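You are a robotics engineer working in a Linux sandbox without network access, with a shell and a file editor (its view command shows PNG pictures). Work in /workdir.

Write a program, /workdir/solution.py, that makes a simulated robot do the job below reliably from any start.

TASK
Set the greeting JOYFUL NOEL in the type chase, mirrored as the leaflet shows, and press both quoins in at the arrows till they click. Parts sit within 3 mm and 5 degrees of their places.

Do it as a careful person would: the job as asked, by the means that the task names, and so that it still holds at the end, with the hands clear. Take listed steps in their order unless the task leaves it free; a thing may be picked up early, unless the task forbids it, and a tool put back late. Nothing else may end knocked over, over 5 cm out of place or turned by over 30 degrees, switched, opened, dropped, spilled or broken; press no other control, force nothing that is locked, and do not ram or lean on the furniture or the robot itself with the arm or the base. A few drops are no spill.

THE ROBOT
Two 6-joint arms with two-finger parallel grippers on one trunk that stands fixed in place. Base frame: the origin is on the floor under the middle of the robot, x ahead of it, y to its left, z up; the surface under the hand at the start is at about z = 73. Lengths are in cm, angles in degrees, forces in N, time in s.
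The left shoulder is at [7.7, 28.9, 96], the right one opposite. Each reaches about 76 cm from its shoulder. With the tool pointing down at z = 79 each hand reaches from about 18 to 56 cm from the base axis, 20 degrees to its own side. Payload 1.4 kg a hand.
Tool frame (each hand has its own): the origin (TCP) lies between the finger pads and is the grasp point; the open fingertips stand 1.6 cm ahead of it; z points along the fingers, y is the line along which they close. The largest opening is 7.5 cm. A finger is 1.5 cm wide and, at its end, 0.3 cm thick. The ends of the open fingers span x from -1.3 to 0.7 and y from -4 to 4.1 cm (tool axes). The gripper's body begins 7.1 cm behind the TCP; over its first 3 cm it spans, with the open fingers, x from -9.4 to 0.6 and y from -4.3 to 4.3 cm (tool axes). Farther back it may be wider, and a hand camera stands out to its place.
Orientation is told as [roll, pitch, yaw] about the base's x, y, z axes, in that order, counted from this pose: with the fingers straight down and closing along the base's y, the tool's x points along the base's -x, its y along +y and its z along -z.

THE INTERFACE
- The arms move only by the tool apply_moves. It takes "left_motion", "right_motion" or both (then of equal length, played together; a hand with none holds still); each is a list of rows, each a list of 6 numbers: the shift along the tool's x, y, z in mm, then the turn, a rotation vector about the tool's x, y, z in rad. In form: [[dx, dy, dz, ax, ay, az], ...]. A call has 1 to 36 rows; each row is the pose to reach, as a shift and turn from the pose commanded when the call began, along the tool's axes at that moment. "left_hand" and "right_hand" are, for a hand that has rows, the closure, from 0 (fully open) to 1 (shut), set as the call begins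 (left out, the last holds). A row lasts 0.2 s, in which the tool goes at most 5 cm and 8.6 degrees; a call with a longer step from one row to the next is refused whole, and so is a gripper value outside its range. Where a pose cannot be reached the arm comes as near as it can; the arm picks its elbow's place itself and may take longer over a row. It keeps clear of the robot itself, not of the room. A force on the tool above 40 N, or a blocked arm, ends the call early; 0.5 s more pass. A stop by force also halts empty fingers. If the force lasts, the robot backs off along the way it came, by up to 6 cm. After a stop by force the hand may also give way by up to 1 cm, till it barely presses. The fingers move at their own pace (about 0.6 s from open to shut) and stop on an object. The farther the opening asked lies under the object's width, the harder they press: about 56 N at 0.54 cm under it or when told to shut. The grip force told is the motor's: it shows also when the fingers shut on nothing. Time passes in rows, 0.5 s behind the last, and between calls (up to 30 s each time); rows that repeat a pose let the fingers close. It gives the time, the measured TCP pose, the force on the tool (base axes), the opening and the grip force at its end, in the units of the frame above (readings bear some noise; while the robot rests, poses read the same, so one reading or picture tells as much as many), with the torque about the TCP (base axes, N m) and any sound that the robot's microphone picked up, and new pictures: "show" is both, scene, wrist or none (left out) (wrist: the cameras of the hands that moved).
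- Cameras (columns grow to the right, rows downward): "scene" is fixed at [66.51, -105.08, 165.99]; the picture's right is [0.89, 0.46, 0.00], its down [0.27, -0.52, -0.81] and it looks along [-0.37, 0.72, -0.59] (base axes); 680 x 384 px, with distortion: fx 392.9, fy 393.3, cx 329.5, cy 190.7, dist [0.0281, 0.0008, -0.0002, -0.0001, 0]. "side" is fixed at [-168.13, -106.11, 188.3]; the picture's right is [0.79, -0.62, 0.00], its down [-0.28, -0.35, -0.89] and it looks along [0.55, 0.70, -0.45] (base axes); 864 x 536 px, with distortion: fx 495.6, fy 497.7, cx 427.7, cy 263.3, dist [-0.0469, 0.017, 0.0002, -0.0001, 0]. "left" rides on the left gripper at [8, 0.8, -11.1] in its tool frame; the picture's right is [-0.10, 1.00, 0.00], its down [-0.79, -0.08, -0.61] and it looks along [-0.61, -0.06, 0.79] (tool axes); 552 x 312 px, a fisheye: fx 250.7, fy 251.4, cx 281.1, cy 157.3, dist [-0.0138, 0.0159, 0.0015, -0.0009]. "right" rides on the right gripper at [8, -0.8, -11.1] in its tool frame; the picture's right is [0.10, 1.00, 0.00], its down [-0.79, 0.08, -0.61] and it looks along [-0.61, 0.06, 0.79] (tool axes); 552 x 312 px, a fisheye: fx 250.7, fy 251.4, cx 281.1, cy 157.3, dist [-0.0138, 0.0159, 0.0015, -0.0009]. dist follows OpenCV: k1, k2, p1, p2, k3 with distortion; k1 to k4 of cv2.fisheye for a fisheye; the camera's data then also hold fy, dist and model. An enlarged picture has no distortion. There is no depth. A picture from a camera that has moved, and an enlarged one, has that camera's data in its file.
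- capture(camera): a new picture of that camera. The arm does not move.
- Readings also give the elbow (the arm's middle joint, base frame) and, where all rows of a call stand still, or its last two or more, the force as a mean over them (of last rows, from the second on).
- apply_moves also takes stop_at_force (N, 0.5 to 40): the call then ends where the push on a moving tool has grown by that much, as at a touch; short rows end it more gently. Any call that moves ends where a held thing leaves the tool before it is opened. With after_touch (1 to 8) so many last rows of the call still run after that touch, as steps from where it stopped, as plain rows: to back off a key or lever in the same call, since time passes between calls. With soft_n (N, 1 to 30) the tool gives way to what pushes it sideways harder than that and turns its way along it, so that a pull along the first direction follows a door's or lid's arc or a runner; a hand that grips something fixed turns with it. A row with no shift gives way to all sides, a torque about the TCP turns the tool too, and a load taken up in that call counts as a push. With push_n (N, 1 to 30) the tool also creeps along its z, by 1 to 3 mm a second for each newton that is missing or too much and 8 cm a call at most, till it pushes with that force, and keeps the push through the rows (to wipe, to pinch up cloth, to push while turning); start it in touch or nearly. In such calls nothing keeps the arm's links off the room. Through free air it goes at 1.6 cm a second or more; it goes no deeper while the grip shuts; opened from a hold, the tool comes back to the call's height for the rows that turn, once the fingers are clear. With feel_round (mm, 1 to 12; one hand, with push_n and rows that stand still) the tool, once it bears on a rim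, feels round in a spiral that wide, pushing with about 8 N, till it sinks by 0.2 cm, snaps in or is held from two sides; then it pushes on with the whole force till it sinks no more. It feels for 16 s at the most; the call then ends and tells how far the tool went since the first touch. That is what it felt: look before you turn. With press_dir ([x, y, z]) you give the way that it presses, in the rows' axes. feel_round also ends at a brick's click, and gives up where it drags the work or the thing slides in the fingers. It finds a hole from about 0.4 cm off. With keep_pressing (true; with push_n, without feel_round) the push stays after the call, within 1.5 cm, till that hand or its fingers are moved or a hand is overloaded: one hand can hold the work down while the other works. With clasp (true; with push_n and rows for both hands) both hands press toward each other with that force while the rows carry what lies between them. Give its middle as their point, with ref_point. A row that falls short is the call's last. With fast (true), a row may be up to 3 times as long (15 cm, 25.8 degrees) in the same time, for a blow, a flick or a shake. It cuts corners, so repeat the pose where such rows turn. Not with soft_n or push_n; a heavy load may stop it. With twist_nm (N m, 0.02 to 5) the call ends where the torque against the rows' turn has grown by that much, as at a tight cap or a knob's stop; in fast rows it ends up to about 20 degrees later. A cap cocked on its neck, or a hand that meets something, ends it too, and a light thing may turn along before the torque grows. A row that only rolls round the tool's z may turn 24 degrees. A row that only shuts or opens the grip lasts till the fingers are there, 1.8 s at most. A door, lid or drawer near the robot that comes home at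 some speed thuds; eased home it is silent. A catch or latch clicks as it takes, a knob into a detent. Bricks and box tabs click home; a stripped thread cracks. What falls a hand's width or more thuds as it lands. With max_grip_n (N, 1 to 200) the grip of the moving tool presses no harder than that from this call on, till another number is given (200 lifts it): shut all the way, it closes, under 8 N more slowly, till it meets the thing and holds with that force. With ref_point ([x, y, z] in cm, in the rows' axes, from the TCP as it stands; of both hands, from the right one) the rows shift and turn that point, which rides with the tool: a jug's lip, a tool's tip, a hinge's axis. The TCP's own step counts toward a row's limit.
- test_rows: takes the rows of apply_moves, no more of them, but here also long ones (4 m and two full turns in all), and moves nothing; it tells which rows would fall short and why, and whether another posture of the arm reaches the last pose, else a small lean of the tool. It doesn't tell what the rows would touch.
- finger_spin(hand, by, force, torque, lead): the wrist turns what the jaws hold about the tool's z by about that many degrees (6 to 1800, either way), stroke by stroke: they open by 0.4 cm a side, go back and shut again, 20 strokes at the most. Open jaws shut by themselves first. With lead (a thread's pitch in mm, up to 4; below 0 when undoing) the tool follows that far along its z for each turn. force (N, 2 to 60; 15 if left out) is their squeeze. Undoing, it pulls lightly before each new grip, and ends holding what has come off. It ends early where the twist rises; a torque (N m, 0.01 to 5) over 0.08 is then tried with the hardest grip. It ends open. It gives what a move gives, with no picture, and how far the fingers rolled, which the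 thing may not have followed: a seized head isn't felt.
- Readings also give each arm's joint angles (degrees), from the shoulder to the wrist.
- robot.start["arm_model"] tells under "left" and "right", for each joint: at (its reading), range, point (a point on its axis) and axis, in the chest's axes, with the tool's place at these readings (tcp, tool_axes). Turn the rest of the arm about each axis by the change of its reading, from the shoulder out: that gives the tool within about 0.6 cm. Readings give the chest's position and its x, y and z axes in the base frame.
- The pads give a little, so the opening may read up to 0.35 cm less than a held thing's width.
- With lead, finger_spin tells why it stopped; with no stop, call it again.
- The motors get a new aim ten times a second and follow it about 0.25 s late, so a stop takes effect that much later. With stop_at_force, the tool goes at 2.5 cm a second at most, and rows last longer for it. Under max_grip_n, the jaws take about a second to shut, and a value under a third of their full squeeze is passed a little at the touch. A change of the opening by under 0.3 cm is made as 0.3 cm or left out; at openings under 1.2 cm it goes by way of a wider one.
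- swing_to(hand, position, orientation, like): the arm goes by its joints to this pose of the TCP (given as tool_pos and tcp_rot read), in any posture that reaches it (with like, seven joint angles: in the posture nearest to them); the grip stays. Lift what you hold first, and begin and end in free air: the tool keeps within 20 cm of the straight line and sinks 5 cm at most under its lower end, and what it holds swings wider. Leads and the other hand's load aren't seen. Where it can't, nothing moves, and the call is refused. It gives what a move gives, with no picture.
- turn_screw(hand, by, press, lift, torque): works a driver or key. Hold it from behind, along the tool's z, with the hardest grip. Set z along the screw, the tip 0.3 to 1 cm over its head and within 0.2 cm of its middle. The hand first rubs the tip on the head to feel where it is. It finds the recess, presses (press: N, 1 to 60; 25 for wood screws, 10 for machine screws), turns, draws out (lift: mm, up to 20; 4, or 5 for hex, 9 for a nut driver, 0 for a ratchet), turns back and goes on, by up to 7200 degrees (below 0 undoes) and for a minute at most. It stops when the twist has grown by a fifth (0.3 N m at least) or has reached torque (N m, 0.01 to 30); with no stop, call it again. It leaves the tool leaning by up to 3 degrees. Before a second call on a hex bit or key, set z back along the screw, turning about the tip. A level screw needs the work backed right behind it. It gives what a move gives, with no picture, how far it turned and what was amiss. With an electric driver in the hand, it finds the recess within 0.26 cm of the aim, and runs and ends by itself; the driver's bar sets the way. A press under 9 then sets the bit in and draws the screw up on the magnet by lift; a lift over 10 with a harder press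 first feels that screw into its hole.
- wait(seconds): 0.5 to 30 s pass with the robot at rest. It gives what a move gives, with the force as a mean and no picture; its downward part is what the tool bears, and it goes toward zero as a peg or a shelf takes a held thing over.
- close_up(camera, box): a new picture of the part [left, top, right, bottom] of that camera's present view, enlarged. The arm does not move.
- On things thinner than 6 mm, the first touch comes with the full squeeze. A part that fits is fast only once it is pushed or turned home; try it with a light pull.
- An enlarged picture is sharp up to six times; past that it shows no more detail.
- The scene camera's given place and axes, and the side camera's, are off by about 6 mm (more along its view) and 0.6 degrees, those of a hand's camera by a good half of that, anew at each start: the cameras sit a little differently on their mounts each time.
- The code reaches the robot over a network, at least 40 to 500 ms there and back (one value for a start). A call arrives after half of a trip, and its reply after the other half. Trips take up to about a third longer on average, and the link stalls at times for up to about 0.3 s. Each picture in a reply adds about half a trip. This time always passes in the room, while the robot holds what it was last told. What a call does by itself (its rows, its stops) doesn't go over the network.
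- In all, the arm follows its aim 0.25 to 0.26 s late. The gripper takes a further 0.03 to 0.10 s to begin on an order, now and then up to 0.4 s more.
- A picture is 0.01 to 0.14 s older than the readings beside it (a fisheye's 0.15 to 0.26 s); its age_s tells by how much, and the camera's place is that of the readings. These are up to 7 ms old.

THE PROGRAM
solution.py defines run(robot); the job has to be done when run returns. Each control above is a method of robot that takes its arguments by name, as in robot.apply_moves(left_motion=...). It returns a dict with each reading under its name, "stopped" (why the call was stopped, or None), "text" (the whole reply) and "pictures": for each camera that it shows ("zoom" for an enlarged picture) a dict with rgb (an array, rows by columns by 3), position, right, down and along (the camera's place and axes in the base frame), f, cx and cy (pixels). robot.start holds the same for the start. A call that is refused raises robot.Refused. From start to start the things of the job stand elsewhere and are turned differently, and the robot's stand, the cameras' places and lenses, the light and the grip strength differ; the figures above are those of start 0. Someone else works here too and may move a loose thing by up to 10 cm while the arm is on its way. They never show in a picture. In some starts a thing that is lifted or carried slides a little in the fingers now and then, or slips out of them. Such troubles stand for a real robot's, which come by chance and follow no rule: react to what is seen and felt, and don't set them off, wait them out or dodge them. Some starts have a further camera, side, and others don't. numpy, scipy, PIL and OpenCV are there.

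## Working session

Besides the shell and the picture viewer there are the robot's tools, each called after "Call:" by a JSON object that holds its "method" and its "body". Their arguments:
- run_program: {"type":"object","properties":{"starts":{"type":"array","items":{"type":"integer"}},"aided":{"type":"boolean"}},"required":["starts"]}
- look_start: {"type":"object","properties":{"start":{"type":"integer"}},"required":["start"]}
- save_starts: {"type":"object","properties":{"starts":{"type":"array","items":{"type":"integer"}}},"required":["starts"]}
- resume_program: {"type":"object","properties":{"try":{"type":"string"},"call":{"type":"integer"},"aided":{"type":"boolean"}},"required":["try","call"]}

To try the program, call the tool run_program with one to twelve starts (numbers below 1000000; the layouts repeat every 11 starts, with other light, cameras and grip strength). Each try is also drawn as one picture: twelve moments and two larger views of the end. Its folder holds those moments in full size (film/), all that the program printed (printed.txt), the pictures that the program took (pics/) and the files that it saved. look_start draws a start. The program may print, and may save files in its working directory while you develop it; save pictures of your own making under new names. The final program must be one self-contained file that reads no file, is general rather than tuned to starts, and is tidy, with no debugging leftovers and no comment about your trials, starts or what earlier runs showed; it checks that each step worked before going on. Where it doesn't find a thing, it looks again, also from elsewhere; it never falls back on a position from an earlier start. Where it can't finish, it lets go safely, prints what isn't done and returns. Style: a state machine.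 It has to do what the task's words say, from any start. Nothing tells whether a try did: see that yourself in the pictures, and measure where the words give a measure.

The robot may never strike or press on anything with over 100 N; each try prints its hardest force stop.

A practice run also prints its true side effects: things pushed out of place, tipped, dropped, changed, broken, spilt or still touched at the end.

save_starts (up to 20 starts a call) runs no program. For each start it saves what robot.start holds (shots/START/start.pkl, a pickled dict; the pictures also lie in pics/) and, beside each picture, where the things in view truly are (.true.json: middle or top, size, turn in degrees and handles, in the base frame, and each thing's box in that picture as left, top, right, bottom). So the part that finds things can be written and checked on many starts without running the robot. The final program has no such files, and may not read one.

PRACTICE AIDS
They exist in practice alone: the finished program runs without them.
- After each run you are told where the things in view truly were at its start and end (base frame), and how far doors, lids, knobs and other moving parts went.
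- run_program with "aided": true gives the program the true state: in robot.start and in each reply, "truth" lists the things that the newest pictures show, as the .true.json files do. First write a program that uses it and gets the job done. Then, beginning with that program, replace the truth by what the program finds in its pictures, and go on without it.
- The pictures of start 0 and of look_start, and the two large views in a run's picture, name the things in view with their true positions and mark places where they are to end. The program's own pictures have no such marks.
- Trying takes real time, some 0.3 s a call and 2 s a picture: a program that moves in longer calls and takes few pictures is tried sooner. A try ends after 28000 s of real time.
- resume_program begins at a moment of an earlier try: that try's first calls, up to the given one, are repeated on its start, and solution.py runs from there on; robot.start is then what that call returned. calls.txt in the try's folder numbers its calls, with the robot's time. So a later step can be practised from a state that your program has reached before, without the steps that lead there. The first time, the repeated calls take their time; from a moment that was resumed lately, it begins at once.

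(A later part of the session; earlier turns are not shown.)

```bash
cd /workdir && wc -l src/*.py && cat src/a_geom.py src/b_shapes.py
```

```text
  160 src/a_geom.py
  195 src/b_shapes.py
    3 src/build.py
  430 src/c_vision.py
  198 src/d_arm.py
  167 src/e_bench.py
  248 src/f_plan.py
  369 src/g_job.py
   89 src/hooks.py
 1859 total
"""Sets JOYFUL NOEL, mirrored, in the type chase and locks both rows with the quoins.

Lengths are in cm and angles in radians. Poses are 4x4 matrices. Unless said otherwise they are
in the work frame: origin at the middle of the chase on the slab, x from the near row to the far
row, y away from the arrows, z up. A part's frame lies at the middle of its body, with x across
it, y towards the top of its letter and z towards its printing face.
"""
import itertools
from collections import Counter, namedtuple

import cv2
import numpy as np
from scipy.spatial import ConvexHull
from scipy.spatial.transform import Rotation

# ------------------------------------------------------------------------------------ geometry

DEG = np.pi / 180
X, Y, Z = 0, 1, 2
UP = np.array([0.0, 0.0, 1.0])


def shift(*offset):
    """The pose(s) of a pure translation, given as three numbers or as an array of vectors."""
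    offset = np.asarray(offset if len(offset) == 3 else offset[0], float)
    T = np.tile(np.eye(4), offset.shape[:-1] + (1, 1))
    T[..., :3, 3] = offset
    return T


def turn(axis, angle):
    """The pose(s) of a pure rotation about a coordinate axis."""
    angle = np.asarray(angle, float)
    T = np.tile(np.eye(4), angle.shape + (1, 1))
    i, j = (axis + 1) % 3, (axis + 2) % 3
    T[..., i, i] = T[..., j, j] = np.cos(angle)
    T[..., j, i] = np.sin(angle)
    T[..., i, j] = -np.sin(angle)
    return T


def frame(R, p=(0, 0, 0)):
    T = np.tile(np.eye(4), np.shape(R)[:-2] + (1, 1))
    T[..., :3, :3] = R
    T[..., :3, 3] = p
    return T


def inv(T):
    R = np.swapaxes(T[..., :3, :3], -1, -2)
    return frame(R, -(R @ T[..., :3, 3:])[..., 0])


def carry(T, points):
    """Points of a frame, or of many frames, in the frame's parent."""
    points = np.asarray(points, float)
    if points.ndim == 1:
        return T[..., :3, :3] @ points + T[..., :3, 3]
    return points @ np.swapaxes(T[..., :3, :3], -1, -2) + T[..., None, :3, 3]


def from_step(step):
    """The pose(s) of a step: a translation and a rotation vector."""
    step = np.asarray(step, float)
    return frame(Rotation.from_rotvec(step[..., 3:]).as_matrix(), step[..., :3])


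def to_step(T):
    return np.concatenate([T[..., :3, 3], Rotation.from_matrix(T[..., :3, :3]).as_rotvec()], -1)


def adjoint(T):
    """Takes a small step in a frame to the same step in the frame's parent."""
    R, A = T[:3, :3], np.zeros((6, 6))
    A[:3, :3] = A[3:, 3:] = R
    A[:3, 3:] = np.cross(T[:3, 3], R.T).T
    return A


def distance(A, B):
    """How far two poses are apart: a length and an angle."""
    step = to_step(inv(A) @ B)
    return np.linalg.norm(step[..., :3], axis=-1), np.linalg.norm(step[..., 3:], axis=-1)


def unit(v):
    return v / (np.linalg.norm(v, axis=-1, keepdims=True) + 1e-12)


def grid(*axes):
    return np.array(list(itertools.product(*axes)), float)


def stiffness_of(sigmas):
    return np.diag(1 / np.asarray(sigmas, float) ** 2)


# ---------------------------------------------------------------------------------- kinematics

UPPER_ARM, FOREARM, FOREARM_BEND, WRIST = 26.4, np.hypot(24.5, 6.0), np.arctan2(6.0, 24.5), 7.38
SHOULDER, FLANGE_TO_TCP = 2.0, np.array([4.4, 0.0, 16.65])
AXES = (Z, Y, Y, Y, X, Z)
LINKS = shift([(SHOULDER, 0, 0), (0, 0, UPPER_ARM), (-6.0, 0, 24.5), (0, 0, WRIST), (0, 0, 0),
               FLANGE_TO_TCP])
JOINT_LOW = np.array([-100, -40, 31, -75, -78, -108]) * DEG
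JOINT_HIGH = np.array([100, 105, 150, 78, 78, 108]) * DEG
JOINT_SPRING = np.array([80, 80, 80, 10, 10, 10.0])                    # N m / rad
JOINT_FRICTION = np.array([0.11, 0.4, 0.12, 0.13, 0.12, 0.09]) * DEG   # lag behind the command
DOWNWARD = turn(Y, np.pi)


def forward(q):
    """The TCP's pose(s) in the frame of the arm's first joint."""
    T = np.eye(4)
    for k, axis in enumerate(AXES):
        T = T @ turn(axis, q[..., k]) @ LINKS[k]
    return T


def inverse(T):
    """Joint angles for TCP pose(s); a pose beyond reach gets a fully stretched elbow."""
    R = T[..., :3, :3]
    wrist = T[..., :3, 3] - R @ FLANGE_TO_TCP
    swing = np.arctan2(wrist[..., 1], wrist[..., 0])
    c, s, z = np.cos(swing), np.sin(swing), R[..., 2]
    lean = -np.arcsin(np.clip(z[..., 1] * c - z[..., 0] * s, -1, 1))
    pitch = np.arctan2(z[..., 0] * c + z[..., 1] * s, z[..., 2]) % (2 * np.pi)
    out = np.hypot(wrist[..., 0], wrist[..., 1]) - SHOULDER - WRIST * np.sin(pitch)
    rise = wrist[..., 2] - WRIST * np.cos(pitch)
    cosine = (out ** 2 + rise ** 2 - UPPER_ARM ** 2 - FOREARM ** 2) / (2 * UPPER_ARM * FOREARM)
    bend = np.arccos(np.clip(cosine, -1, 1))
    shoulder = np.arctan2(out, rise) - np.arctan2(FOREARM * np.sin(bend),
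                                                  UPPER_ARM + FOREARM * np.cos(bend))
    elbow = bend + FOREARM_BEND
    lean_axis = np.stack([np.cos(pitch) * c, np.cos(pitch) * s, -np.sin(pitch)], -1)
    roll = np.arctan2(-(lean_axis * R[..., 1]).sum(-1), (lean_axis * R[..., 0]).sum(-1))
    return np.stack([swing, shoulder, elbow, pitch - shoulder - elbow, lean, roll], -1)


def joint_room(q):
    """How far the joint nearest to its limit is from it; below zero out of reach."""
    return np.minimum(q - JOINT_LOW, JOINT_HIGH - q).min(-1)


def tool_jacobian(q):
    """The TCP's step in its own frame for each joint's motion."""
    return np.array([to_step(inv(forward(q)) @ forward(q + 1e-4 * e)) / 1e-4 for e in np.eye(6)]).T


def blend(q, doubt, tcp):
    """The joint angles that best fit both these rough ones and a reading of the TCP's pose."""
    J = tool_jacobian(q)
    weighted = J.T @ stiffness_of([0.01] * 3 + [0.05 * DEG] * 3)
    return q + np.linalg.solve(weighted @ J + np.eye(6) / doubt ** 2, weighted @ to_step(inv(forward(q)) @ tcp))


def tool_attitude(yaw, pitch):
    """Fingers down, pitched so that they point away from the camera's side, then yawed."""
    return turn(Z, yaw) @ turn(Y, -np.asarray(pitch)) @ DOWNWARD


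# -------------------------------------------------------------------------------------- shapes


class Solid:
    """A convex body. Each edge holds its two ends and the normals of its two faces."""

    def __init__(self, corners):
        self.corners = np.array(corners, float)
        hull = ConvexHull(self.corners)
        planes = hull.equations
        distinct = np.unique(planes.round(4) + 0.0, axis=0, return_index=True)[1]
        self.normals, self.offsets = planes[distinct, :3], -planes[distinct, 3]
        self.edges = np.array([
            [*self.corners[np.delete(hull.simplices[f], k)], planes[f, :3], planes[g, :3]]
            for f, around in enumerate(hull.neighbors) for k, g in enumerate(around)
            if g > f and planes[f, :3] @ planes[g, :3] < 0.9999])
        low, high = self.corners.min(0), self.corners.max(0)
        self.middle, self.half = (low + high) / 2, (high - low) / 2

    def hides(self, eye, points, grow):
        """Which of the points the body, grown on all sides, hides from the eye."""
        slope = (points - eye) @ self.normals.T
        reach = (self.offsets + grow - self.normals @ eye) / np.where(slope == 0, 1e-12, slope)
        enter = np.where(slope < 0, reach, 0).max(1, initial=0)
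        return enter < np.where(slope >= 0, reach, 1).min(1, initial=1)


def cuboid(xs, ys, zs):
    return Solid(grid(xs, ys, zs))


def prism(section, ys):
    """A section in x and z, drawn out along y."""
    return Solid([(x, y, z) for x, z in section for y in ys])


def tapered(*corners):
    """A body with a rectangular section at the height of each of these corners."""
    return Solid([corner * sides for corner in corners for sides in grid((1, -1), (1, -1), (1,))])


def outline_edges(outline, height):
    """Edges of a flat figure that lies to the left of its outline."""
    a = np.c_[outline, np.full(len(outline), height)]
    b = np.roll(a, -1, axis=0)
    return np.stack([a, b, np.tile(UP, (len(a), 1)), 1e-3 * unit(np.cross(b - a, UP)) - UP], 1)


def arc(y, radius, start, end):
    return [(radius * np.cos(a), y + radius * np.sin(a)) for a in np.linspace(start, end, 7) * DEG]


def letter_outlines():
    """The raised figures as they stand on the blocks, that is mirrored."""
    w, h, stroke = 0.98, 1.51, 0.53
    i, k, c = w - stroke, h - stroke, h - w
    stem_top = [(w, h), (-w, h), (-w, k), (i, k)]
    foot = [(i, -k), (-w, -k), (-w, -h), (w, -h)]
    half_n = [(w, -h), (w, h), (i, h), (-i, -0.3), (-i, h)]
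    bowl, inner_bowl = arc(-c, w, 180, 360), arc(-c, i, 360, 180)

    def crossbar(y):
        return [(i, y + stroke / 2), (-0.66, y + stroke / 2), (-0.66, y - stroke / 2),
                (i, y - stroke / 2)]

    return {
        "L": [[(w, h), (i, h)] + foot],
        "E": [stem_top + crossbar(0.0) + foot],
        "F": [stem_top + crossbar(0.095) + [(i, -h), (w, -h)]],
        "U": [bowl + [(w, h), (i, h)] + inner_bowl + [(-i, h), (-w, h)]],
        "J": [bowl + [(w, -0.27), (i, -0.27)] + inner_bowl + [(-i, h), (-w, h)]],
        "O": [bowl + arc(c, w, 0, 180), inner_bowl + arc(c, i, 180, 0)],
        "Y": [[(w, h), (0.43, h), (0, 0.61), (-0.43, h), (-w, h), (-0.265, -0.05), (-0.265, -h),
               (0.265, -h), (0.265, -0.05)]],
        "N": [half_n + [(-x, -y) for x, y in half_n]],
        "star": [[(r * np.cos(a), r * np.sin(a))
                  for r, a in zip([1.15, 0.53] * 5, np.arange(90, 450, 36) * DEG)]],
    }


def ornament_outline():
    """The rule's figure: a line through five diamonds."""
    line, diamond, side = 0.1, 0.45, []
    for y in np.arange(-2, 3) * 3.0:
        side += [(line, y - diamond + line), (diamond, y), (line, y + diamond - line)]
    side = [(line, -8.0)] + side + [(line, 8.0)]
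    return [side + [(-x, -y) for x, y in side]]


class Shape:
    """A kind of thing: its solids, its edges (inked ones marked) and its printed figure."""

    def __init__(self, name, solids, edges=None, outlines=(), two_way=False):
        self.name, self.solids, self.two_way = name, solids, two_way
        self.half = solids[0].half
        self.corners = solids[0].corners
        self.edges = solids[0].edges if edges is None else edges
        self.inked = np.zeros(len(self.edges), bool)
        self.printed = bool(outlines)
        if outlines:
            self.add_figure(outlines)
        self.hull = Solid(grid(*np.c_[-self.half, self.half + UP * RELIEF * self.printed]))

    def add_figure(self, outlines):
        top = self.half[2] + RELIEF
        figure = np.concatenate([outline_edges(o, top) for o in outlines])
        self.edges = np.concatenate([self.edges, figure])
        self.inked = np.r_[self.inked, np.ones(len(figure), bool)]
        spots = grid(*[np.linspace(-h, h, 2 * int(h / 0.2) + 1) for h in self.half[:2]])
        depth = np.array([[cv2.pointPolygonTest(np.float32(o), tuple(p), True) for p in spots]
                          for o in outlines])
        depth = np.minimum(depth[0], -depth[1]) if len(outlines) > 1 else depth[0]
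        spots = np.c_[spots, np.full(len(spots), top)]
        self.ink_spots, self.bare_spots = spots[depth > 0.07], spots[depth < -0.1]
        self.ink_middle = spots[depth > 0].mean(0)
        self.ink_area = sum(cv2.contourArea(np.float32(o), oriented=True) for o in outlines)


RELIEF = 0.3
BLOCK = tapered((1.2, 1.8, -1.0), (1.3, 1.9, -0.87), (1.3, 1.9, 1.0))
LETTERS = {name: Shape(name, [BLOCK], outlines=outlines, two_way=name in "ON")
           for name, outlines in letter_outlines().items()}
RULE = Shape("rule", [cuboid((-0.6, 0.6), (-8.6, 8.6), (-1, 1))], outlines=ornament_outline(),
             two_way=True)
QUOIN = Shape("quoin", [tapered((0.4, 1.72, -1.25), (0.8, 1.9, -0.45), (0.8, 1.9, 1.16), (0.72, 1.82, 1.25))],
              two_way=True)

CHASE_HALF, CHASE_TOP, CHASE_FLOOR = np.array([7.07, 10.3]), 1.6, 0.55
ROW_X, ROW_END = 3.66, 8.69
ARROWS = [[(x, -8.95), (x - 0.72, -10.05), (x + 0.72, -10.05)] for x in (ROW_X, -ROW_X)]


def chase_shape():
    def bar(a, b, length):
        low, high, bevel = min(a, b), max(a, b), 0.12
        section = [(x, z) for x in (low, high) for z in (CHASE_FLOOR, CHASE_TOP - bevel)]
        return prism(section + [(low + bevel, CHASE_TOP), (high - bevel, CHASE_TOP)],
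                     (-length, length))

    bars = []
    for side in (1, -1):
        end = bar(side * ROW_END, side * CHASE_HALF[Y], CHASE_HALF[X])
        bars += [Solid(end.corners[:, [Y, X, Z]]), bar(side * 5.61, side * CHASE_HALF[X], ROW_END),
                 bar(side * 0.64, side * 1.71, ROW_END)]
    edges = np.concatenate([b.edges for b in bars])
    edges = edges[(np.linalg.norm(edges[:, 0] - edges[:, 1], axis=1) > 5) & (edges[:, 0, Z] > 1)]
    arrows = [outline_edges(a, CHASE_TOP + 0.03) for a in ARROWS]
    return Shape("chase", bars, np.concatenate([edges] + arrows))


CHASE = chase_shape()
CHASE_BLOCK = Shape("chase", [cuboid(*np.outer(CHASE_HALF, (-1, 1)), (0.1, CHASE_TOP - 0.05))])
CHASE_BED = cuboid(*np.outer(CHASE_HALF, (-1, 1)), (0, CHASE_FLOOR))
CLEATS = [cuboid((-8.1, -7.1), (-2.6, 2.6), (0, 0.9)), cuboid((7.1, 8.1), (-2.6, 2.6), (0, 0.9)),
          cuboid((-2.6, 2.6), (-11.3, -10.3), (0, 0.9)), cuboid((-2.6, 2.6), (10.3, 11.3), (0, 0.9))]
TABLE_TOP = -0.9
SLAB = cuboid((-14.7, 41), (-32, 32), (TABLE_TOP, 0))
TABLE = cuboid((-42, 30), (-70, 70), (-10, TABLE_TOP))
LEAFLET = cuboid((0, 12), (-21, 21), (-6, 32))
LEAFLET_POSE = shift(15.2, 0, 0) @ turn(Y, 25 * DEG)

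Slot = namedtuple("Slot", "shape pose row place")


def forme():
    """The places of the parts, in the order in which the leaflet sets them."""
    def row(x, names):
        slots, y = [], ROW_END
        for place, shape in enumerate([LETTERS[n] for n in names] + [QUOIN]):
            middle = y - shape.half[X] if shape is not QUOIN else -ROW_END + shape.half[X] + 0.08
            pose = shift(x, middle, CHASE_FLOOR + shape.half[Z]) @ turn(Z, -90 * DEG)
            slots.append(Slot(shape, pose, "far" if x > 0 else "near", place))
            y -= 2 * shape.half[X]
        return slots

    rule = Slot(RULE, shift(0, 0, CHASE_FLOOR + RULE.half[Z]), "middle", 0)
    return row(ROW_X, "LUFYOJ") + [rule] + row(-ROW_X, ["star", *"LEON", "star"])


FORME = forme()

# The hand, in the TCP's frame. A finger's profile: z, the x of its slanted side, its thickness.
MAX_OPENING = 7.5
FINGER_BACK = 0.65
FINGER = np.array([(1.6, -0.55, 0.25), (-1.0, -3.1, 0.62), (-3.1, -5.1, 1.5), (-4.6, -8.7, 2.2),
                   (-7.1, -9.4, 2.2)])
TIP = np.array([0.05, 0.0, 1.6])
PALM = cuboid((-9.4, 0.8), (-4.5, 4.5), (-10, -6))
FINGER_SOLIDS = {side: [Solid([(x, side * y, z) for z, front, thick in FINGER[k:k + 2]
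                               for x in (FINGER_BACK, front) for y in (0, thick)])
                        for k in range(len(FINGER) - 1)] for side in (1, -1)}
HAND_BULK = [((x, y, z), 0.7) for x, z in ((9.1, -10.3), (10.4, -12.1), (7.2, -11.7)) for y in (-2.2, 0, 2.2)]
HAND_BULK += [((x, y, z), 0.7) for x in (-9.4, -6, -3, 0.7) for y in (-4.5, -2, 0, 2, 4.5) for z in (-7.1, -10)]
HAND_BULK += [((4, 0, -13), 2.5), ((-4.4, 0, -16.6), 5.0), ((-4.4, 0, -22), 5.0)]
```

```bash
cd /workdir && cat src/c_vision.py
```

```text
# -------------------------------------------------------------------------------------- vision

INK_LEVEL, BRASS_LEVEL, GOOD_FIT = 0.17, 0.42, 0.45
LEVEL_DOUBT, LOOSE_DOUBT = (2, 2, 0.1, 0.01, 0.01, 0.3), (2, 2, 0.3, 0.2, 0.2, 0.3)
Body = namedtuple("Body", "solid pose")
Marks = namedtuple("Marks", "points pixels normals inked outline in_view")
Fit = namedtuple("Fit", "shape pose score information in_view")


def hand_bodies(opening):
    """The gripper's solids in the TCP's frame."""
    return [Body(PALM, np.eye(4))] + [Body(solid, shift(0, side * opening / 2, 0))
                                      for side in (1, -1) for solid in FINGER_SOLIDS[side]]


def moved(T, bodies):
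    return [Body(body.solid, T @ body.pose) for body in bodies]


class View:
    """An enlarged picture of a hand camera, with the camera's pose and the hand in its frame."""

    def __init__(self, picture, eye, hand):
        self.eye, self.hand = eye, hand
        self.focal, self.centre = picture["f"], np.array([picture["cx"], picture["cy"]])
        self.colour = cv2.GaussianBlur(picture["rgb"].astype(np.float32), (0, 0), 1.0)
        self.size = np.array(self.colour.shape[1::-1])
        red, green, blue = cv2.split(self.colour)
        self.grey = (red + green + blue) / 3
        self.ink = (red - 2 * green + blue) / (self.grey + 10)
        self.brass = np.log((green + 4) ** 2 / ((blue + 4) * (red + 4)))

    def pixels(self, points):
        seen = (points - self.eye[:3, 3]) @ self.eye[:3, :3]
        return seen[..., :2] / np.maximum(seen[..., 2:], 1e-3) * self.focal + self.centre

    def point_at(self, pixels, height):
        """Where the rays through the pixels come down to that height."""
        flat = (np.asarray(pixels, float) - self.centre) / self.focal
        ray = flat @ self.eye[:3, :2].T + self.eye[:3, 2]
        reach = (height - self.eye[Z, 3]) / np.minimum(ray[..., Z], -0.05)
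        return self.eye[:3, 3] + ray * np.expand_dims(reach, -1)

    def inside(self, pixels, border=4):
        return ((pixels > border) & (pixels < self.size - 1 - border)).all(-1)

    def shows(self, points, bodies=()):
        """Which of the points are in the picture and behind neither the hand nor these bodies."""
        shown = self.inside(self.pixels(points))
        for grow, group in ((0.15, moved(self.eye, self.hand)), (-0.02, bodies)):
            for solid, pose in group:
                local = inv(pose)
                shown[shown] = ~solid.hides(carry(local, self.eye[:3, 3]),
                                            carry(local, points[shown]), grow)
        return shown


def sample(channel, pixels):
    where = np.asarray(pixels, np.float32)
    values = cv2.remap(channel, where.reshape(-1, where.shape[-2], 2), None, cv2.INTER_LINEAR,
                       borderMode=cv2.BORDER_REPLICATE)
    return values.reshape(where.shape[:-1] + channel.shape[2:])


def edge_marks(view, shape, pose, bodies, spacing=5):
    """Evenly spaced points on the shape's edges that should show, with their outward normals."""
    a, b, face, other_face = np.moveaxis(shape.edges, 1, 0)
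    to_eye = carry(inv(pose), view.eye[:3, 3]) - (a + b) / 2
    front, other_front = (to_eye * face).sum(1) > 0, (to_eye * other_face).sum(1) > 0
    length = np.linalg.norm(np.cross(b - a, to_eye), axis=1) / (to_eye ** 2).sum(1) * view.focal
    count = np.where(np.where(shape.inked, front, front | other_front),
                     np.minimum(length / spacing + 0.6, 200), 0).astype(int)
    edge = np.repeat(np.arange(len(count)), count)
    along = (np.arange(len(edge)) - np.repeat(np.cumsum(count) - count, count) + 0.5) / count[edge]
    points = a[edge] + (b - a)[edge] * along[:, None]
    own = [Body(solid, pose) for solid in shape.solids] if len(shape.solids) > 1 else []
    shown = view.shows(carry(pose, points), own + list(bodies))
    edge, points = edge[shown], points[shown]
    pixels = view.pixels(carry(pose, points))
    tangent = unit(view.pixels(carry(pose, points + 0.01 * unit(b - a)[edge])) - pixels)
    normals = tangent[:, ::-1] * (-1, 1)
    outward = view.pixels(carry(pose, points + 0.01 * unit(face + other_face)[edge])) - pixels
    normals *= np.where((normals * outward).sum(1) < 0, -1, 1)[:, None]
    return Marks(points, pixels, normals, shape.inked[edge], (front != other_front)[edge],
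                 shown.sum() / max(len(shown), 1))


def find_edges(view, marks, radius, dark):
    """The offsets and contrasts of the three clearest edges across each mark."""
    steps = np.arange(-radius - 1, radius + 2.0)
    across = marks.pixels[:, None] + marks.normals[:, None] * steps[:, None]
    tangent = (marks.normals[:, ::-1] * (1, -1))[:, None]
    profile = sum(sample(view.colour, across + k * tangent) for k in (-1.5, 0, 1.5)) / 3
    change = (profile[:, 2:] - profile[:, :-2]) / 2
    slope = np.linalg.norm(change, axis=2)
    slope[marks.inked] = np.maximum(change[marks.inked] @ (-1, 2, -1), 0)
    if dark:
        slope[change.sum(2) < 0] = 0
    peaks = np.zeros_like(slope)
    middle = slope[:, 1:-1]
    peaks[:, 1:-1] = middle * ((middle >= slope[:, :-2]) & (middle > slope[:, 2:]))
    best = np.clip(np.argsort(-peaks, axis=1)[:, :3], 1, slope.shape[1] - 2)
    before, peak, after = (np.take_along_axis(slope, best + k, 1) for k in (-1, 0, 1))
    fraction = np.clip((before - after) / (2 * (before - 2 * peak + after) - 1e-9), -0.5, 0.5)
    contrast = np.take_along_axis(peaks / (profile[:, 1:-1].mean(2) + 20), best, 1)
    return steps[1:-1][best] + fraction, contrast


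def edge_jacobian(view, pose, marks):
    """How far each mark moves along its normal for a step of the shape in its own frame."""
    T = inv(view.eye) @ pose
    seen = carry(T, marks.points)
    depth = seen[:, 2:]
    inward = -(marks.normals * seen[:, :2] / depth).sum(1)
    gradient = (np.c_[marks.normals, inward] * view.focal / depth) @ T[:3, :3]
    return np.c_[gradient, np.cross(marks.points, gradient)]


def fit_pose(view, shape, guess, radii, bodies=(), doubt=(2, 2, 2, 0.4, 0.4, 0.4), dark=False):
    """Draws a shape onto the picture's edges, looking less far from it at each pass. The doubt
    is how far the guess may be off, along and about the work frame's axes."""
    axes = adjoint(frame(guess[:3, :3]))
    prior, pose = axes.T @ stiffness_of(doubt) @ axes, guess
    for radius in radii:
        marks = edge_marks(view, shape, pose, bodies)
        if len(marks.points) < 12:
            return Fit(shape, pose, 0.0, np.zeros((6, 6)), 0.0)
        offsets, contrast = find_edges(view, marks, radius, dark)
        clear = np.minimum(contrast, 0.3 if dark else 0.06) * (contrast > 0.01)
        for k in range(4):
            gone = ((view.pixels(carry(pose, marks.points)) - marks.pixels) * marks.normals).sum(1)
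            misses = offsets - gone[:, None]
            nearness = 1 / (1 + (misses / max(radius / 1.5 / (1 + k), 0.8)) ** 2)
            pick = (np.arange(len(misses)), (clear * nearness ** (0.25 if dark else 1)).argmax(1))
            weight = np.minimum(clear[pick] / 0.04, 1) * nearness[pick] ** 2
            weight *= np.where(marks.outline, 1, 0.5)
            J = edge_jacobian(view, pose, marks)
            information = J.T @ (J * weight[:, None])
            pull = J.T @ (weight * misses[pick]) - prior @ to_step(inv(guess) @ pose)
            pose = pose @ from_step(np.linalg.solve(information + prior, pull))
    matched = (np.abs(misses[pick]) < 1) & (clear[pick] > 0)
    score = np.prod([matched[kind].mean() for kind in (marks.inked, ~marks.inked) if kind.any()])
    return Fit(shape, pose, score, information, marks.in_view)


def faces(view, pose):
    """Whether a part's printing face is turned to the camera."""
    return (unit(view.eye[:3, 3] - pose[..., :3, 3]) * pose[..., :3, Z]).sum(-1) > 0.27


def exposure(view, shape, pose, bodies):
    """The share of a part's ink, or of its brass, that should show."""
    if shape.printed and not faces(view, pose):
        return 0.0
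    return view.shows(carry(pose, shape.ink_spots if shape.printed else shape.corners), bodies).mean()


def colour_match(view, shape, pose, bodies):
    """How well ink or brass lies where the shape has it and only there, from 0 to 1. Of a block
    that is seen from behind, it is how well its outline parts two colours."""
    if shape.printed and not faces(view, pose):
        marks = edge_marks(view, shape, pose, bodies)
        if marks.outline.sum() < 8:
            return 0.0
        within, without = [sample(view.colour, (marks.pixels + k * marks.normals)[marks.outline]) + 10
                           for k in (-3, 3)]
        return (np.linalg.norm(np.log(within / without), axis=1) > 0.12).mean()
    if shape.printed:
        channel, level = view.ink, INK_LEVEL
        spots = [carry(pose, s) for s in (shape.ink_spots, shape.bare_spots)]
        within, without = [view.pixels(s[view.shows(s, bodies)]) for s in spots]
    else:
        channel, level = view.brass, BRASS_LEVEL
        marks = edge_marks(view, shape, pose, bodies)
        within, without = [(marks.pixels + k * marks.normals)[marks.outline] for k in (-3, 3)]
    if min(len(within), len(without)) < 8:
        return 0.0
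    within, without = sample(channel, within), sample(channel, without)
    level = np.clip((np.median(within) + np.median(without)) / 2, 0.3 * level, level)
    return max((within > level).mean() - (without > level).mean(), 0)


def fit_part(view, shape, guess, bodies=(), reach=0.4, doubt=LOOSE_DOUBT):
    """Fits a part that is within about that reach of the guess, and scores edges and colour."""
    radius = reach * view.focal / np.linalg.norm(guess[:3, 3] - view.eye[:3, 3])
    radii = np.geomspace(max(radius, 4), 3, 3 if radius < 8 else 5).round().astype(int)
    fit = fit_pose(view, shape, guess, radii, bodies, doubt)
    return fit._replace(score=fit.score * colour_match(view, shape, fit.pose, bodies))


def track(view, shape, guess, bodies=(), doubt=LOOSE_DOUBT):
    """Fits a part that is within about a centimetre of the guess."""
    best = fit_part(view, shape, guess, bodies, 0.3, doubt)
    for offset in grid((0, -0.6, 0.6), (0, -0.6, 0.6), (0,)):
        if best.score < 0.7:
            fit = fit_part(view, shape, view.eye @ shift(offset) @ inv(view.eye) @ guess, bodies, 0.6, doubt)
            best = max(best, fit, key=lambda f: f.score)
    return best


def ground_height(points):
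    over_slab = (np.abs(points[..., :2] - SLAB.middle[:2]) < SLAB.half[:2]).all(-1)
    return np.where(over_slab, 0.0, TABLE_TOP)


def lowest_point(shape, poses):
    return carry(poses, shape.corners)[..., Z].min(-1)


def attitudes(rests, yaw_step=10):
    """A thing on each of these faces in every direction, level or leaning."""
    leans = [np.eye(4)] + [turn(Z, a) @ turn(X, 21 * DEG) @ turn(Z, -a)
                           for a in np.arange(0, 360, 60) * DEG]
    yaws = turn(Z, np.arange(0, 360, yaw_step) * DEG)
    return np.concatenate([lean @ yaws @ rest for lean in leans for rest in rests])


UPRIGHT, ON_SIDES, ON_ENDS = np.eye(4), turn(Y, [90 * DEG, -90 * DEG]), turn(X, [90 * DEG, -90 * DEG])
BLOCK_ATTITUDES = attitudes([UPRIGHT, *ON_SIDES, *ON_ENDS])
QUOIN_ATTITUDES = attitudes([UPRIGHT, ON_SIDES[0], ON_ENDS[0], turn(Y, np.pi)])


def seated(view, shape, poses, anchor, pixel):
    """The attitudes, each set on the ground with the shape's anchor point on the pixel's ray."""
    ground = np.where(lean_of(poses) < DEG, ground_height(view.point_at(pixel, 1.2)), TABLE_TOP)
    arm = carry(poses, anchor)
    height = ground - lowest_point(shape, poses) + arm[:, Z]
    return shift(view.point_at(pixel, height) - arm) @ poses


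def distinct_best(poses, scores, count):
    """The best poses, leaving out those that are turned nearly like a better one."""
    chosen, scores = [], scores.copy()
    while len(chosen) < count and scores.max(initial=-np.inf) > -np.inf:
        chosen.append(poses[scores.argmax()])
        alike = (poses[:, :3, :3] * chosen[-1][:3, :3]).sum((1, 2)) > 1 + 2 * np.cos(25 * DEG)
        scores[alike] = -np.inf
    return chosen


def lean_of(pose):
    """How far a thing is from lying level on one of its faces."""
    return np.arccos(np.clip(np.abs(pose[..., Z, :3]).max(-1), 0, 1))


def shortlist(poses, scores, count):
    """The best level and the best leaning poses among those that score nearly best."""
    level, near = lean_of(poses) < DEG, scores > scores.max(initial=-np.inf) - 0.3
    return [pose for kind in (level & near, ~level & near)
            for pose in distinct_best(poses[kind], scores[kind], count)]


def ink_scores(view, shape, poses, every):
    within, without = [sample(view.ink, view.pixels(carry(poses, spots[::every]))) / INK_LEVEL - 0.5
                       for spots in (shape.ink_spots, shape.bare_spots)]
    return within.clip(0, 1).mean(1) - without.clip(0, 1).mean(1)


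def letter_guesses(view, blob):
    ranked = []
    for shape in LETTERS.values():
        poses = seated(view, shape, BLOCK_ATTITUDES, shape.ink_middle, blob.mean(0))
        to_eye = view.eye[:3, 3] - carry(poses, shape.ink_middle)
        facing = (to_eye * poses[:, :3, Z]).sum(1)
        area = shape.ink_area * facing * view.focal ** 2 / (-to_eye @ view.eye[:3, Z]) ** 3
        misfit = np.abs(np.log(np.maximum(area, 1) / len(blob)))
        keep = (facing > 0.22 * np.linalg.norm(to_eye, axis=1)) & (misfit < 0.6)
        if keep.any():
            scores = ink_scores(view, shape, poses[keep], 2) - 0.3 * misfit[keep]
            ranked.append((scores.max(), shape, shortlist(poses[keep], scores, 2)))
    ranked.sort(key=lambda entry: -entry[0])
    return [(shape, pose @ turn(Z, spin))
            for score, shape, poses in ranked[:3] if score > max(0.3, ranked[0][0] - 0.15)
            for pose in poses for spin in np.arange(0, 360, 72 if shape.name == "star" else 360) * DEG]


def rule_guesses(view, blob):
    points = view.point_at(blob, 2.0)[:, :2]
    points -= points.mean(0)
    way = np.linalg.eigh(points.T @ points)[1][:, 1]
    if np.ptp(points @ way) < 6:
        return []
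    yaws = np.arctan2(-way[X], way[Y]) + np.array([-1.5, 0, 1.5]) * DEG
    yaw, slope, roll = grid(yaws, np.array([0, -5, 5]) * DEG, np.array([0, -25, 25, -90, 90]) * DEG).T
    choice = turn(Z, yaw) @ turn(X, slope) @ turn(Y, roll)
    poses = np.concatenate([seated(view, RULE, choice, RULE.ink_middle + (0, y, 0), blob.mean(0))
                            for y in np.arange(-6, 6.1, 0.25)])
    poses = poses[faces(view, poses)]
    return [(RULE, pose) for pose in shortlist(poses, ink_scores(view, RULE, poses, 1), 2)
            ] if len(poses) else []


def quoin_guesses(view, blob):
    """Poses in which the quoin's outline would reach as far to every side as the patch does."""
    angles = np.arange(0, 360, 15) * DEG
    ways = np.array([np.cos(angles), np.sin(angles)])
    poses = seated(view, QUOIN, QUOIN_ATTITUDES, np.zeros(3), blob.mean(0))
    misfit = (view.pixels(carry(poses, QUOIN.corners)) @ ways).max(1) - (blob @ ways).max(0)
    offset = misfit @ ways.T * 2 / len(angles)
    scores = -6 * np.abs(misfit - offset @ ways).mean(1) / np.sqrt(len(blob))
    middles = view.point_at(view.pixels(poses[:, :3, 3]) - offset, poses[:, Z, 3])
    poses = frame(poses[:, :3, :3], middles)
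    return [(QUOIN, pose) for pose in shortlist(poses, scores, 7) if scores.max() > -0.6]


def blobs(view, mask, least):
    """Each patch of the mask on the bench that has at least that many square cm: where it lies,
    its pixels, and whether all of it shows."""
    count, labels, stats, middles = cv2.connectedComponentsWithStats(np.uint8(mask))
    for label in np.flatnonzero(stats[1:, cv2.CC_STAT_AREA] > 60) + 1:
        point = view.point_at(middles[label], 2.0)
        scale = view.focal / np.linalg.norm(point - view.eye[:3, 3])
        on_bench = (np.abs(point - TABLE.middle) < TABLE.half)[:2].all()
        if on_bench and scale > 8 and least < stats[label, cv2.CC_STAT_AREA] / scale ** 2 < 60:
            pixels = np.argwhere(labels == label)[:, ::-1].astype(float)
            rim = cv2.convexHull(np.float32(pixels))[:, 0]
            rim = view.point_at(rim + 3 * unit(rim - middles[label]), 2.0)
            if view.shows(point[None], [Body(LEAFLET, LEAFLET_POSE)])[0]:
                yield point, pixels, view.shows(rim).all()


def credit(fit):
    """A fit's score, where a level part is believed sooner than a leaning one."""
    return fit.score * (1 if lean_of(fit.pose) < 6 * DEG else 0.93)


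def best_fit(view, guesses, bodies=()):
    """The best of the guesses' fits; a middling one is tried again tilted to every side."""
    fits = [fit_part(view, shape, pose, bodies, doubt=LEVEL_DOUBT if lean_of(pose) < DEG else LOOSE_DOUBT)
            for shape, pose in guesses]
    leaders = {fit.shape: fit for fit in sorted(fits, key=credit)}
    for fit in leaders.values():
        fits.append(fit_part(view, fit.shape, fit.pose, bodies, 0.25))
    if 0.12 < max(fit.score for fit in fits) < 0.8:
        for fit in leaders.values():
            pivot = shift(fit.shape.ink_middle if fit.shape.printed else np.zeros(3))
            tilts = [turn(axis, angle * DEG) for axis in (X, Y) for angle in (-24, -12, 12, 24)]
            fits += [fit_part(view, fit.shape, fit.pose @ pivot @ tilt @ inv(pivot), bodies, 0.3)
                     for tilt in tilts[4 * (fit.shape is RULE):]]
    return max(fits, key=credit)


def find_parts(view, wanted=lambda point: True):
    """The best fit for every patch of ink or brass that lies at a wanted place."""
    choices = [rule_guesses(view, blob) or whole and letter_guesses(view, blob)
               for point, blob, whole in blobs(view, view.ink > INK_LEVEL, 0.5) if wanted(point)]
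    choices += [whole and quoin_guesses(view, blob)
                for point, blob, whole in blobs(view, view.brass > BRASS_LEVEL, 2.5) if wanted(point)]
    fits = [best_fit(view, guesses) for guesses in choices if guesses]
    return [fit for fit in fits if fit.score > GOOD_FIT and exposure(view, fit.shape, fit.pose, ()) > 0]


def fit_chase(view, guess, bodies=(), radii=(9, 6, 4, 3)):
    return fit_pose(view, CHASE, guess, radii, bodies, doubt=(3, 3, 3, 0.2, 0.2, 0.2))


def catch_chase(view, guess, bodies=(), spread=6 * DEG):
    """Fits the chase in a view whose camera may be turned by the spread from where it is thought."""
    marks = edge_marks(view, CHASE_BLOCK, guess, bodies, spacing=10)
    if marks.outline.sum() < 20:
        return Fit(CHASE, guess, 0.0, np.zeros((6, 6)), 0.0)
    points, normals = carry(guess, marks.points[marks.outline]), marks.normals[marks.outline]
    angles = np.linspace(-spread, spread, 19)
    turns = view.eye @ frame(Rotation.from_rotvec(grid(angles, angles, angles[::3])).as_matrix())
    turns = turns @ inv(view.eye)
    pixels = view.pixels(carry(turns, points))
    light = cv2.GaussianBlur(np.log(view.grey + 8), (0, 0), 2)
    step = sample(light, pixels + 7 * normals) - sample(light, pixels - 7 * normals)
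    guess = turns[np.clip(step, -0.3, 0.8).sum(1).argmax()] @ guess
    rough = fit_pose(view, CHASE_BLOCK, guess, (18, 12, 8, 5), bodies, (1, 1, 1, 0.05, 0.05, 0.05), True)
    return max((fit_chase(view, pose, bodies) for pose in (rough.pose, guess)), key=lambda f: f.score)


def arrows_show(view, chase):
    middles = carry(chase, np.c_[np.mean(ARROWS, axis=1), [CHASE_TOP] * 2])
    beside = carry(chase, np.c_[np.mean(ARROWS, axis=1) * (0.5, 1), [CHASE_TOP] * 2])
    blue = view.colour[..., 2] + 4
    warmth = np.log((view.colour[..., 0] + 4) / blue)
    return (sample(warmth, view.pixels(middles)) - sample(warmth, view.pixels(beside))).max() > 0.4


def search_chase(view):
    """Looks for a dark frame of the chase's size anywhere on the bench; None if there is none."""
    cell, light = 0.5, np.log(view.grey + 8)
    xs, ys = np.arange(-40, 30, cell), np.arange(-50, 50, cell)
    plane = np.stack(np.meshgrid(xs, ys, [CHASE_TOP / 2], indexing="ij"), -1)[:, :, 0]
    shown = view.shows(plane.reshape(-1, 3)).reshape(plane.shape[:2])
    if not shown.any():
        return None
    plan = sample(light, view.pixels(plane))
    plan = np.float32(np.clip(plan - np.median(plan[shown]), -0.8, 0.1) + 0.35) * shown
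    inner, outer = [cv2.boxFilter(plan, -1, tuple(np.int32(2 * half[::-1] / cell) | 1), normalize=False)
                    for half in (CHASE_HALF, CHASE_HALF + 2.5)]
    likeness, fits = outer - 2 * inner, []
    for _ in range(3):
        i, j = np.unravel_index(likeness.argmax(), likeness.shape)
        likeness[np.hypot(*np.moveaxis(plane[..., :2] - (xs[i], ys[j]), -1, 0)) < 5] = -np.inf
        fits += [catch_chase(view, shift(xs[i], ys[j], 0) @ turn(Z, yaw * DEG)) for yaw in (0, -10, 10)]
    best = max(fits, key=lambda fit: fit.score * min(fit.in_view, 0.5))
    return best if best.score > 0.55 and arrows_show(view, best.pose) else None


def fingertip(view, tip, root):
    """The pixel at which the dark finger that runs from root to about tip ends."""
    (u, v), root = tip.astype(int), tuple(root.clip(0, view.size - 1).astype(int)[::-1])
    behind = np.quantile(view.grey[max(v - 90, 0):max(v - 55, 1), max(u - 50, 0):u + 50], 0.1)
    labels = cv2.connectedComponents(np.uint8(view.grey < (behind + view.grey[root]) / 2))[1]
    finger = np.argwhere(labels == labels[root])[:, ::-1]
    top = finger[np.abs(finger[:, 0] - u) < 80, 1].min(initial=v + 90)
    end = finger[(np.abs(finger[:, 0] - u) < 80) & (finger[:, 1] <= top + 3), 0]
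    return (end.mean() if len(end) else 0.0), top - 0.5


def locate_camera(view, opening):
    """The camera's true pose on the hand, from a view whose eye is in the TCP's frame; None
    where the fingertips don't show clearly."""
    tips = np.array([(FINGER_BACK, side * (opening / 2 + 0.18), TIP[Z]) for side in (1, -1)])
    roots = tips + [(0, 0.3, -3.5), (0, -0.3, -3.5)] - (0.6, 0, 0)
    found = [fingertip(view, *pixels) for pixels in zip(view.pixels(tips), view.pixels(roots))]
    doubt, step = np.r_[[0.5] * 3, [0.4 * DEG] * 3], np.zeros(6)

    def misses(step):
        return (view.pixels(carry(view.eye @ inv(view.eye @ from_step(step)), tips)) - found).ravel()

    for _ in range(3):
        J = np.array([(misses(step + 1e-4 * e) - misses(step)) / 1e-4 for e in np.eye(6)]).T
        step -= np.linalg.solve(J.T @ J + stiffness_of(doubt), J.T @ misses(step) + step / doubt ** 2)
    plausible = np.abs(misses(step)).max() < 2 and np.abs(step / doubt).max() < 3.5
    return view.eye @ from_step(step) if plausible else None
```

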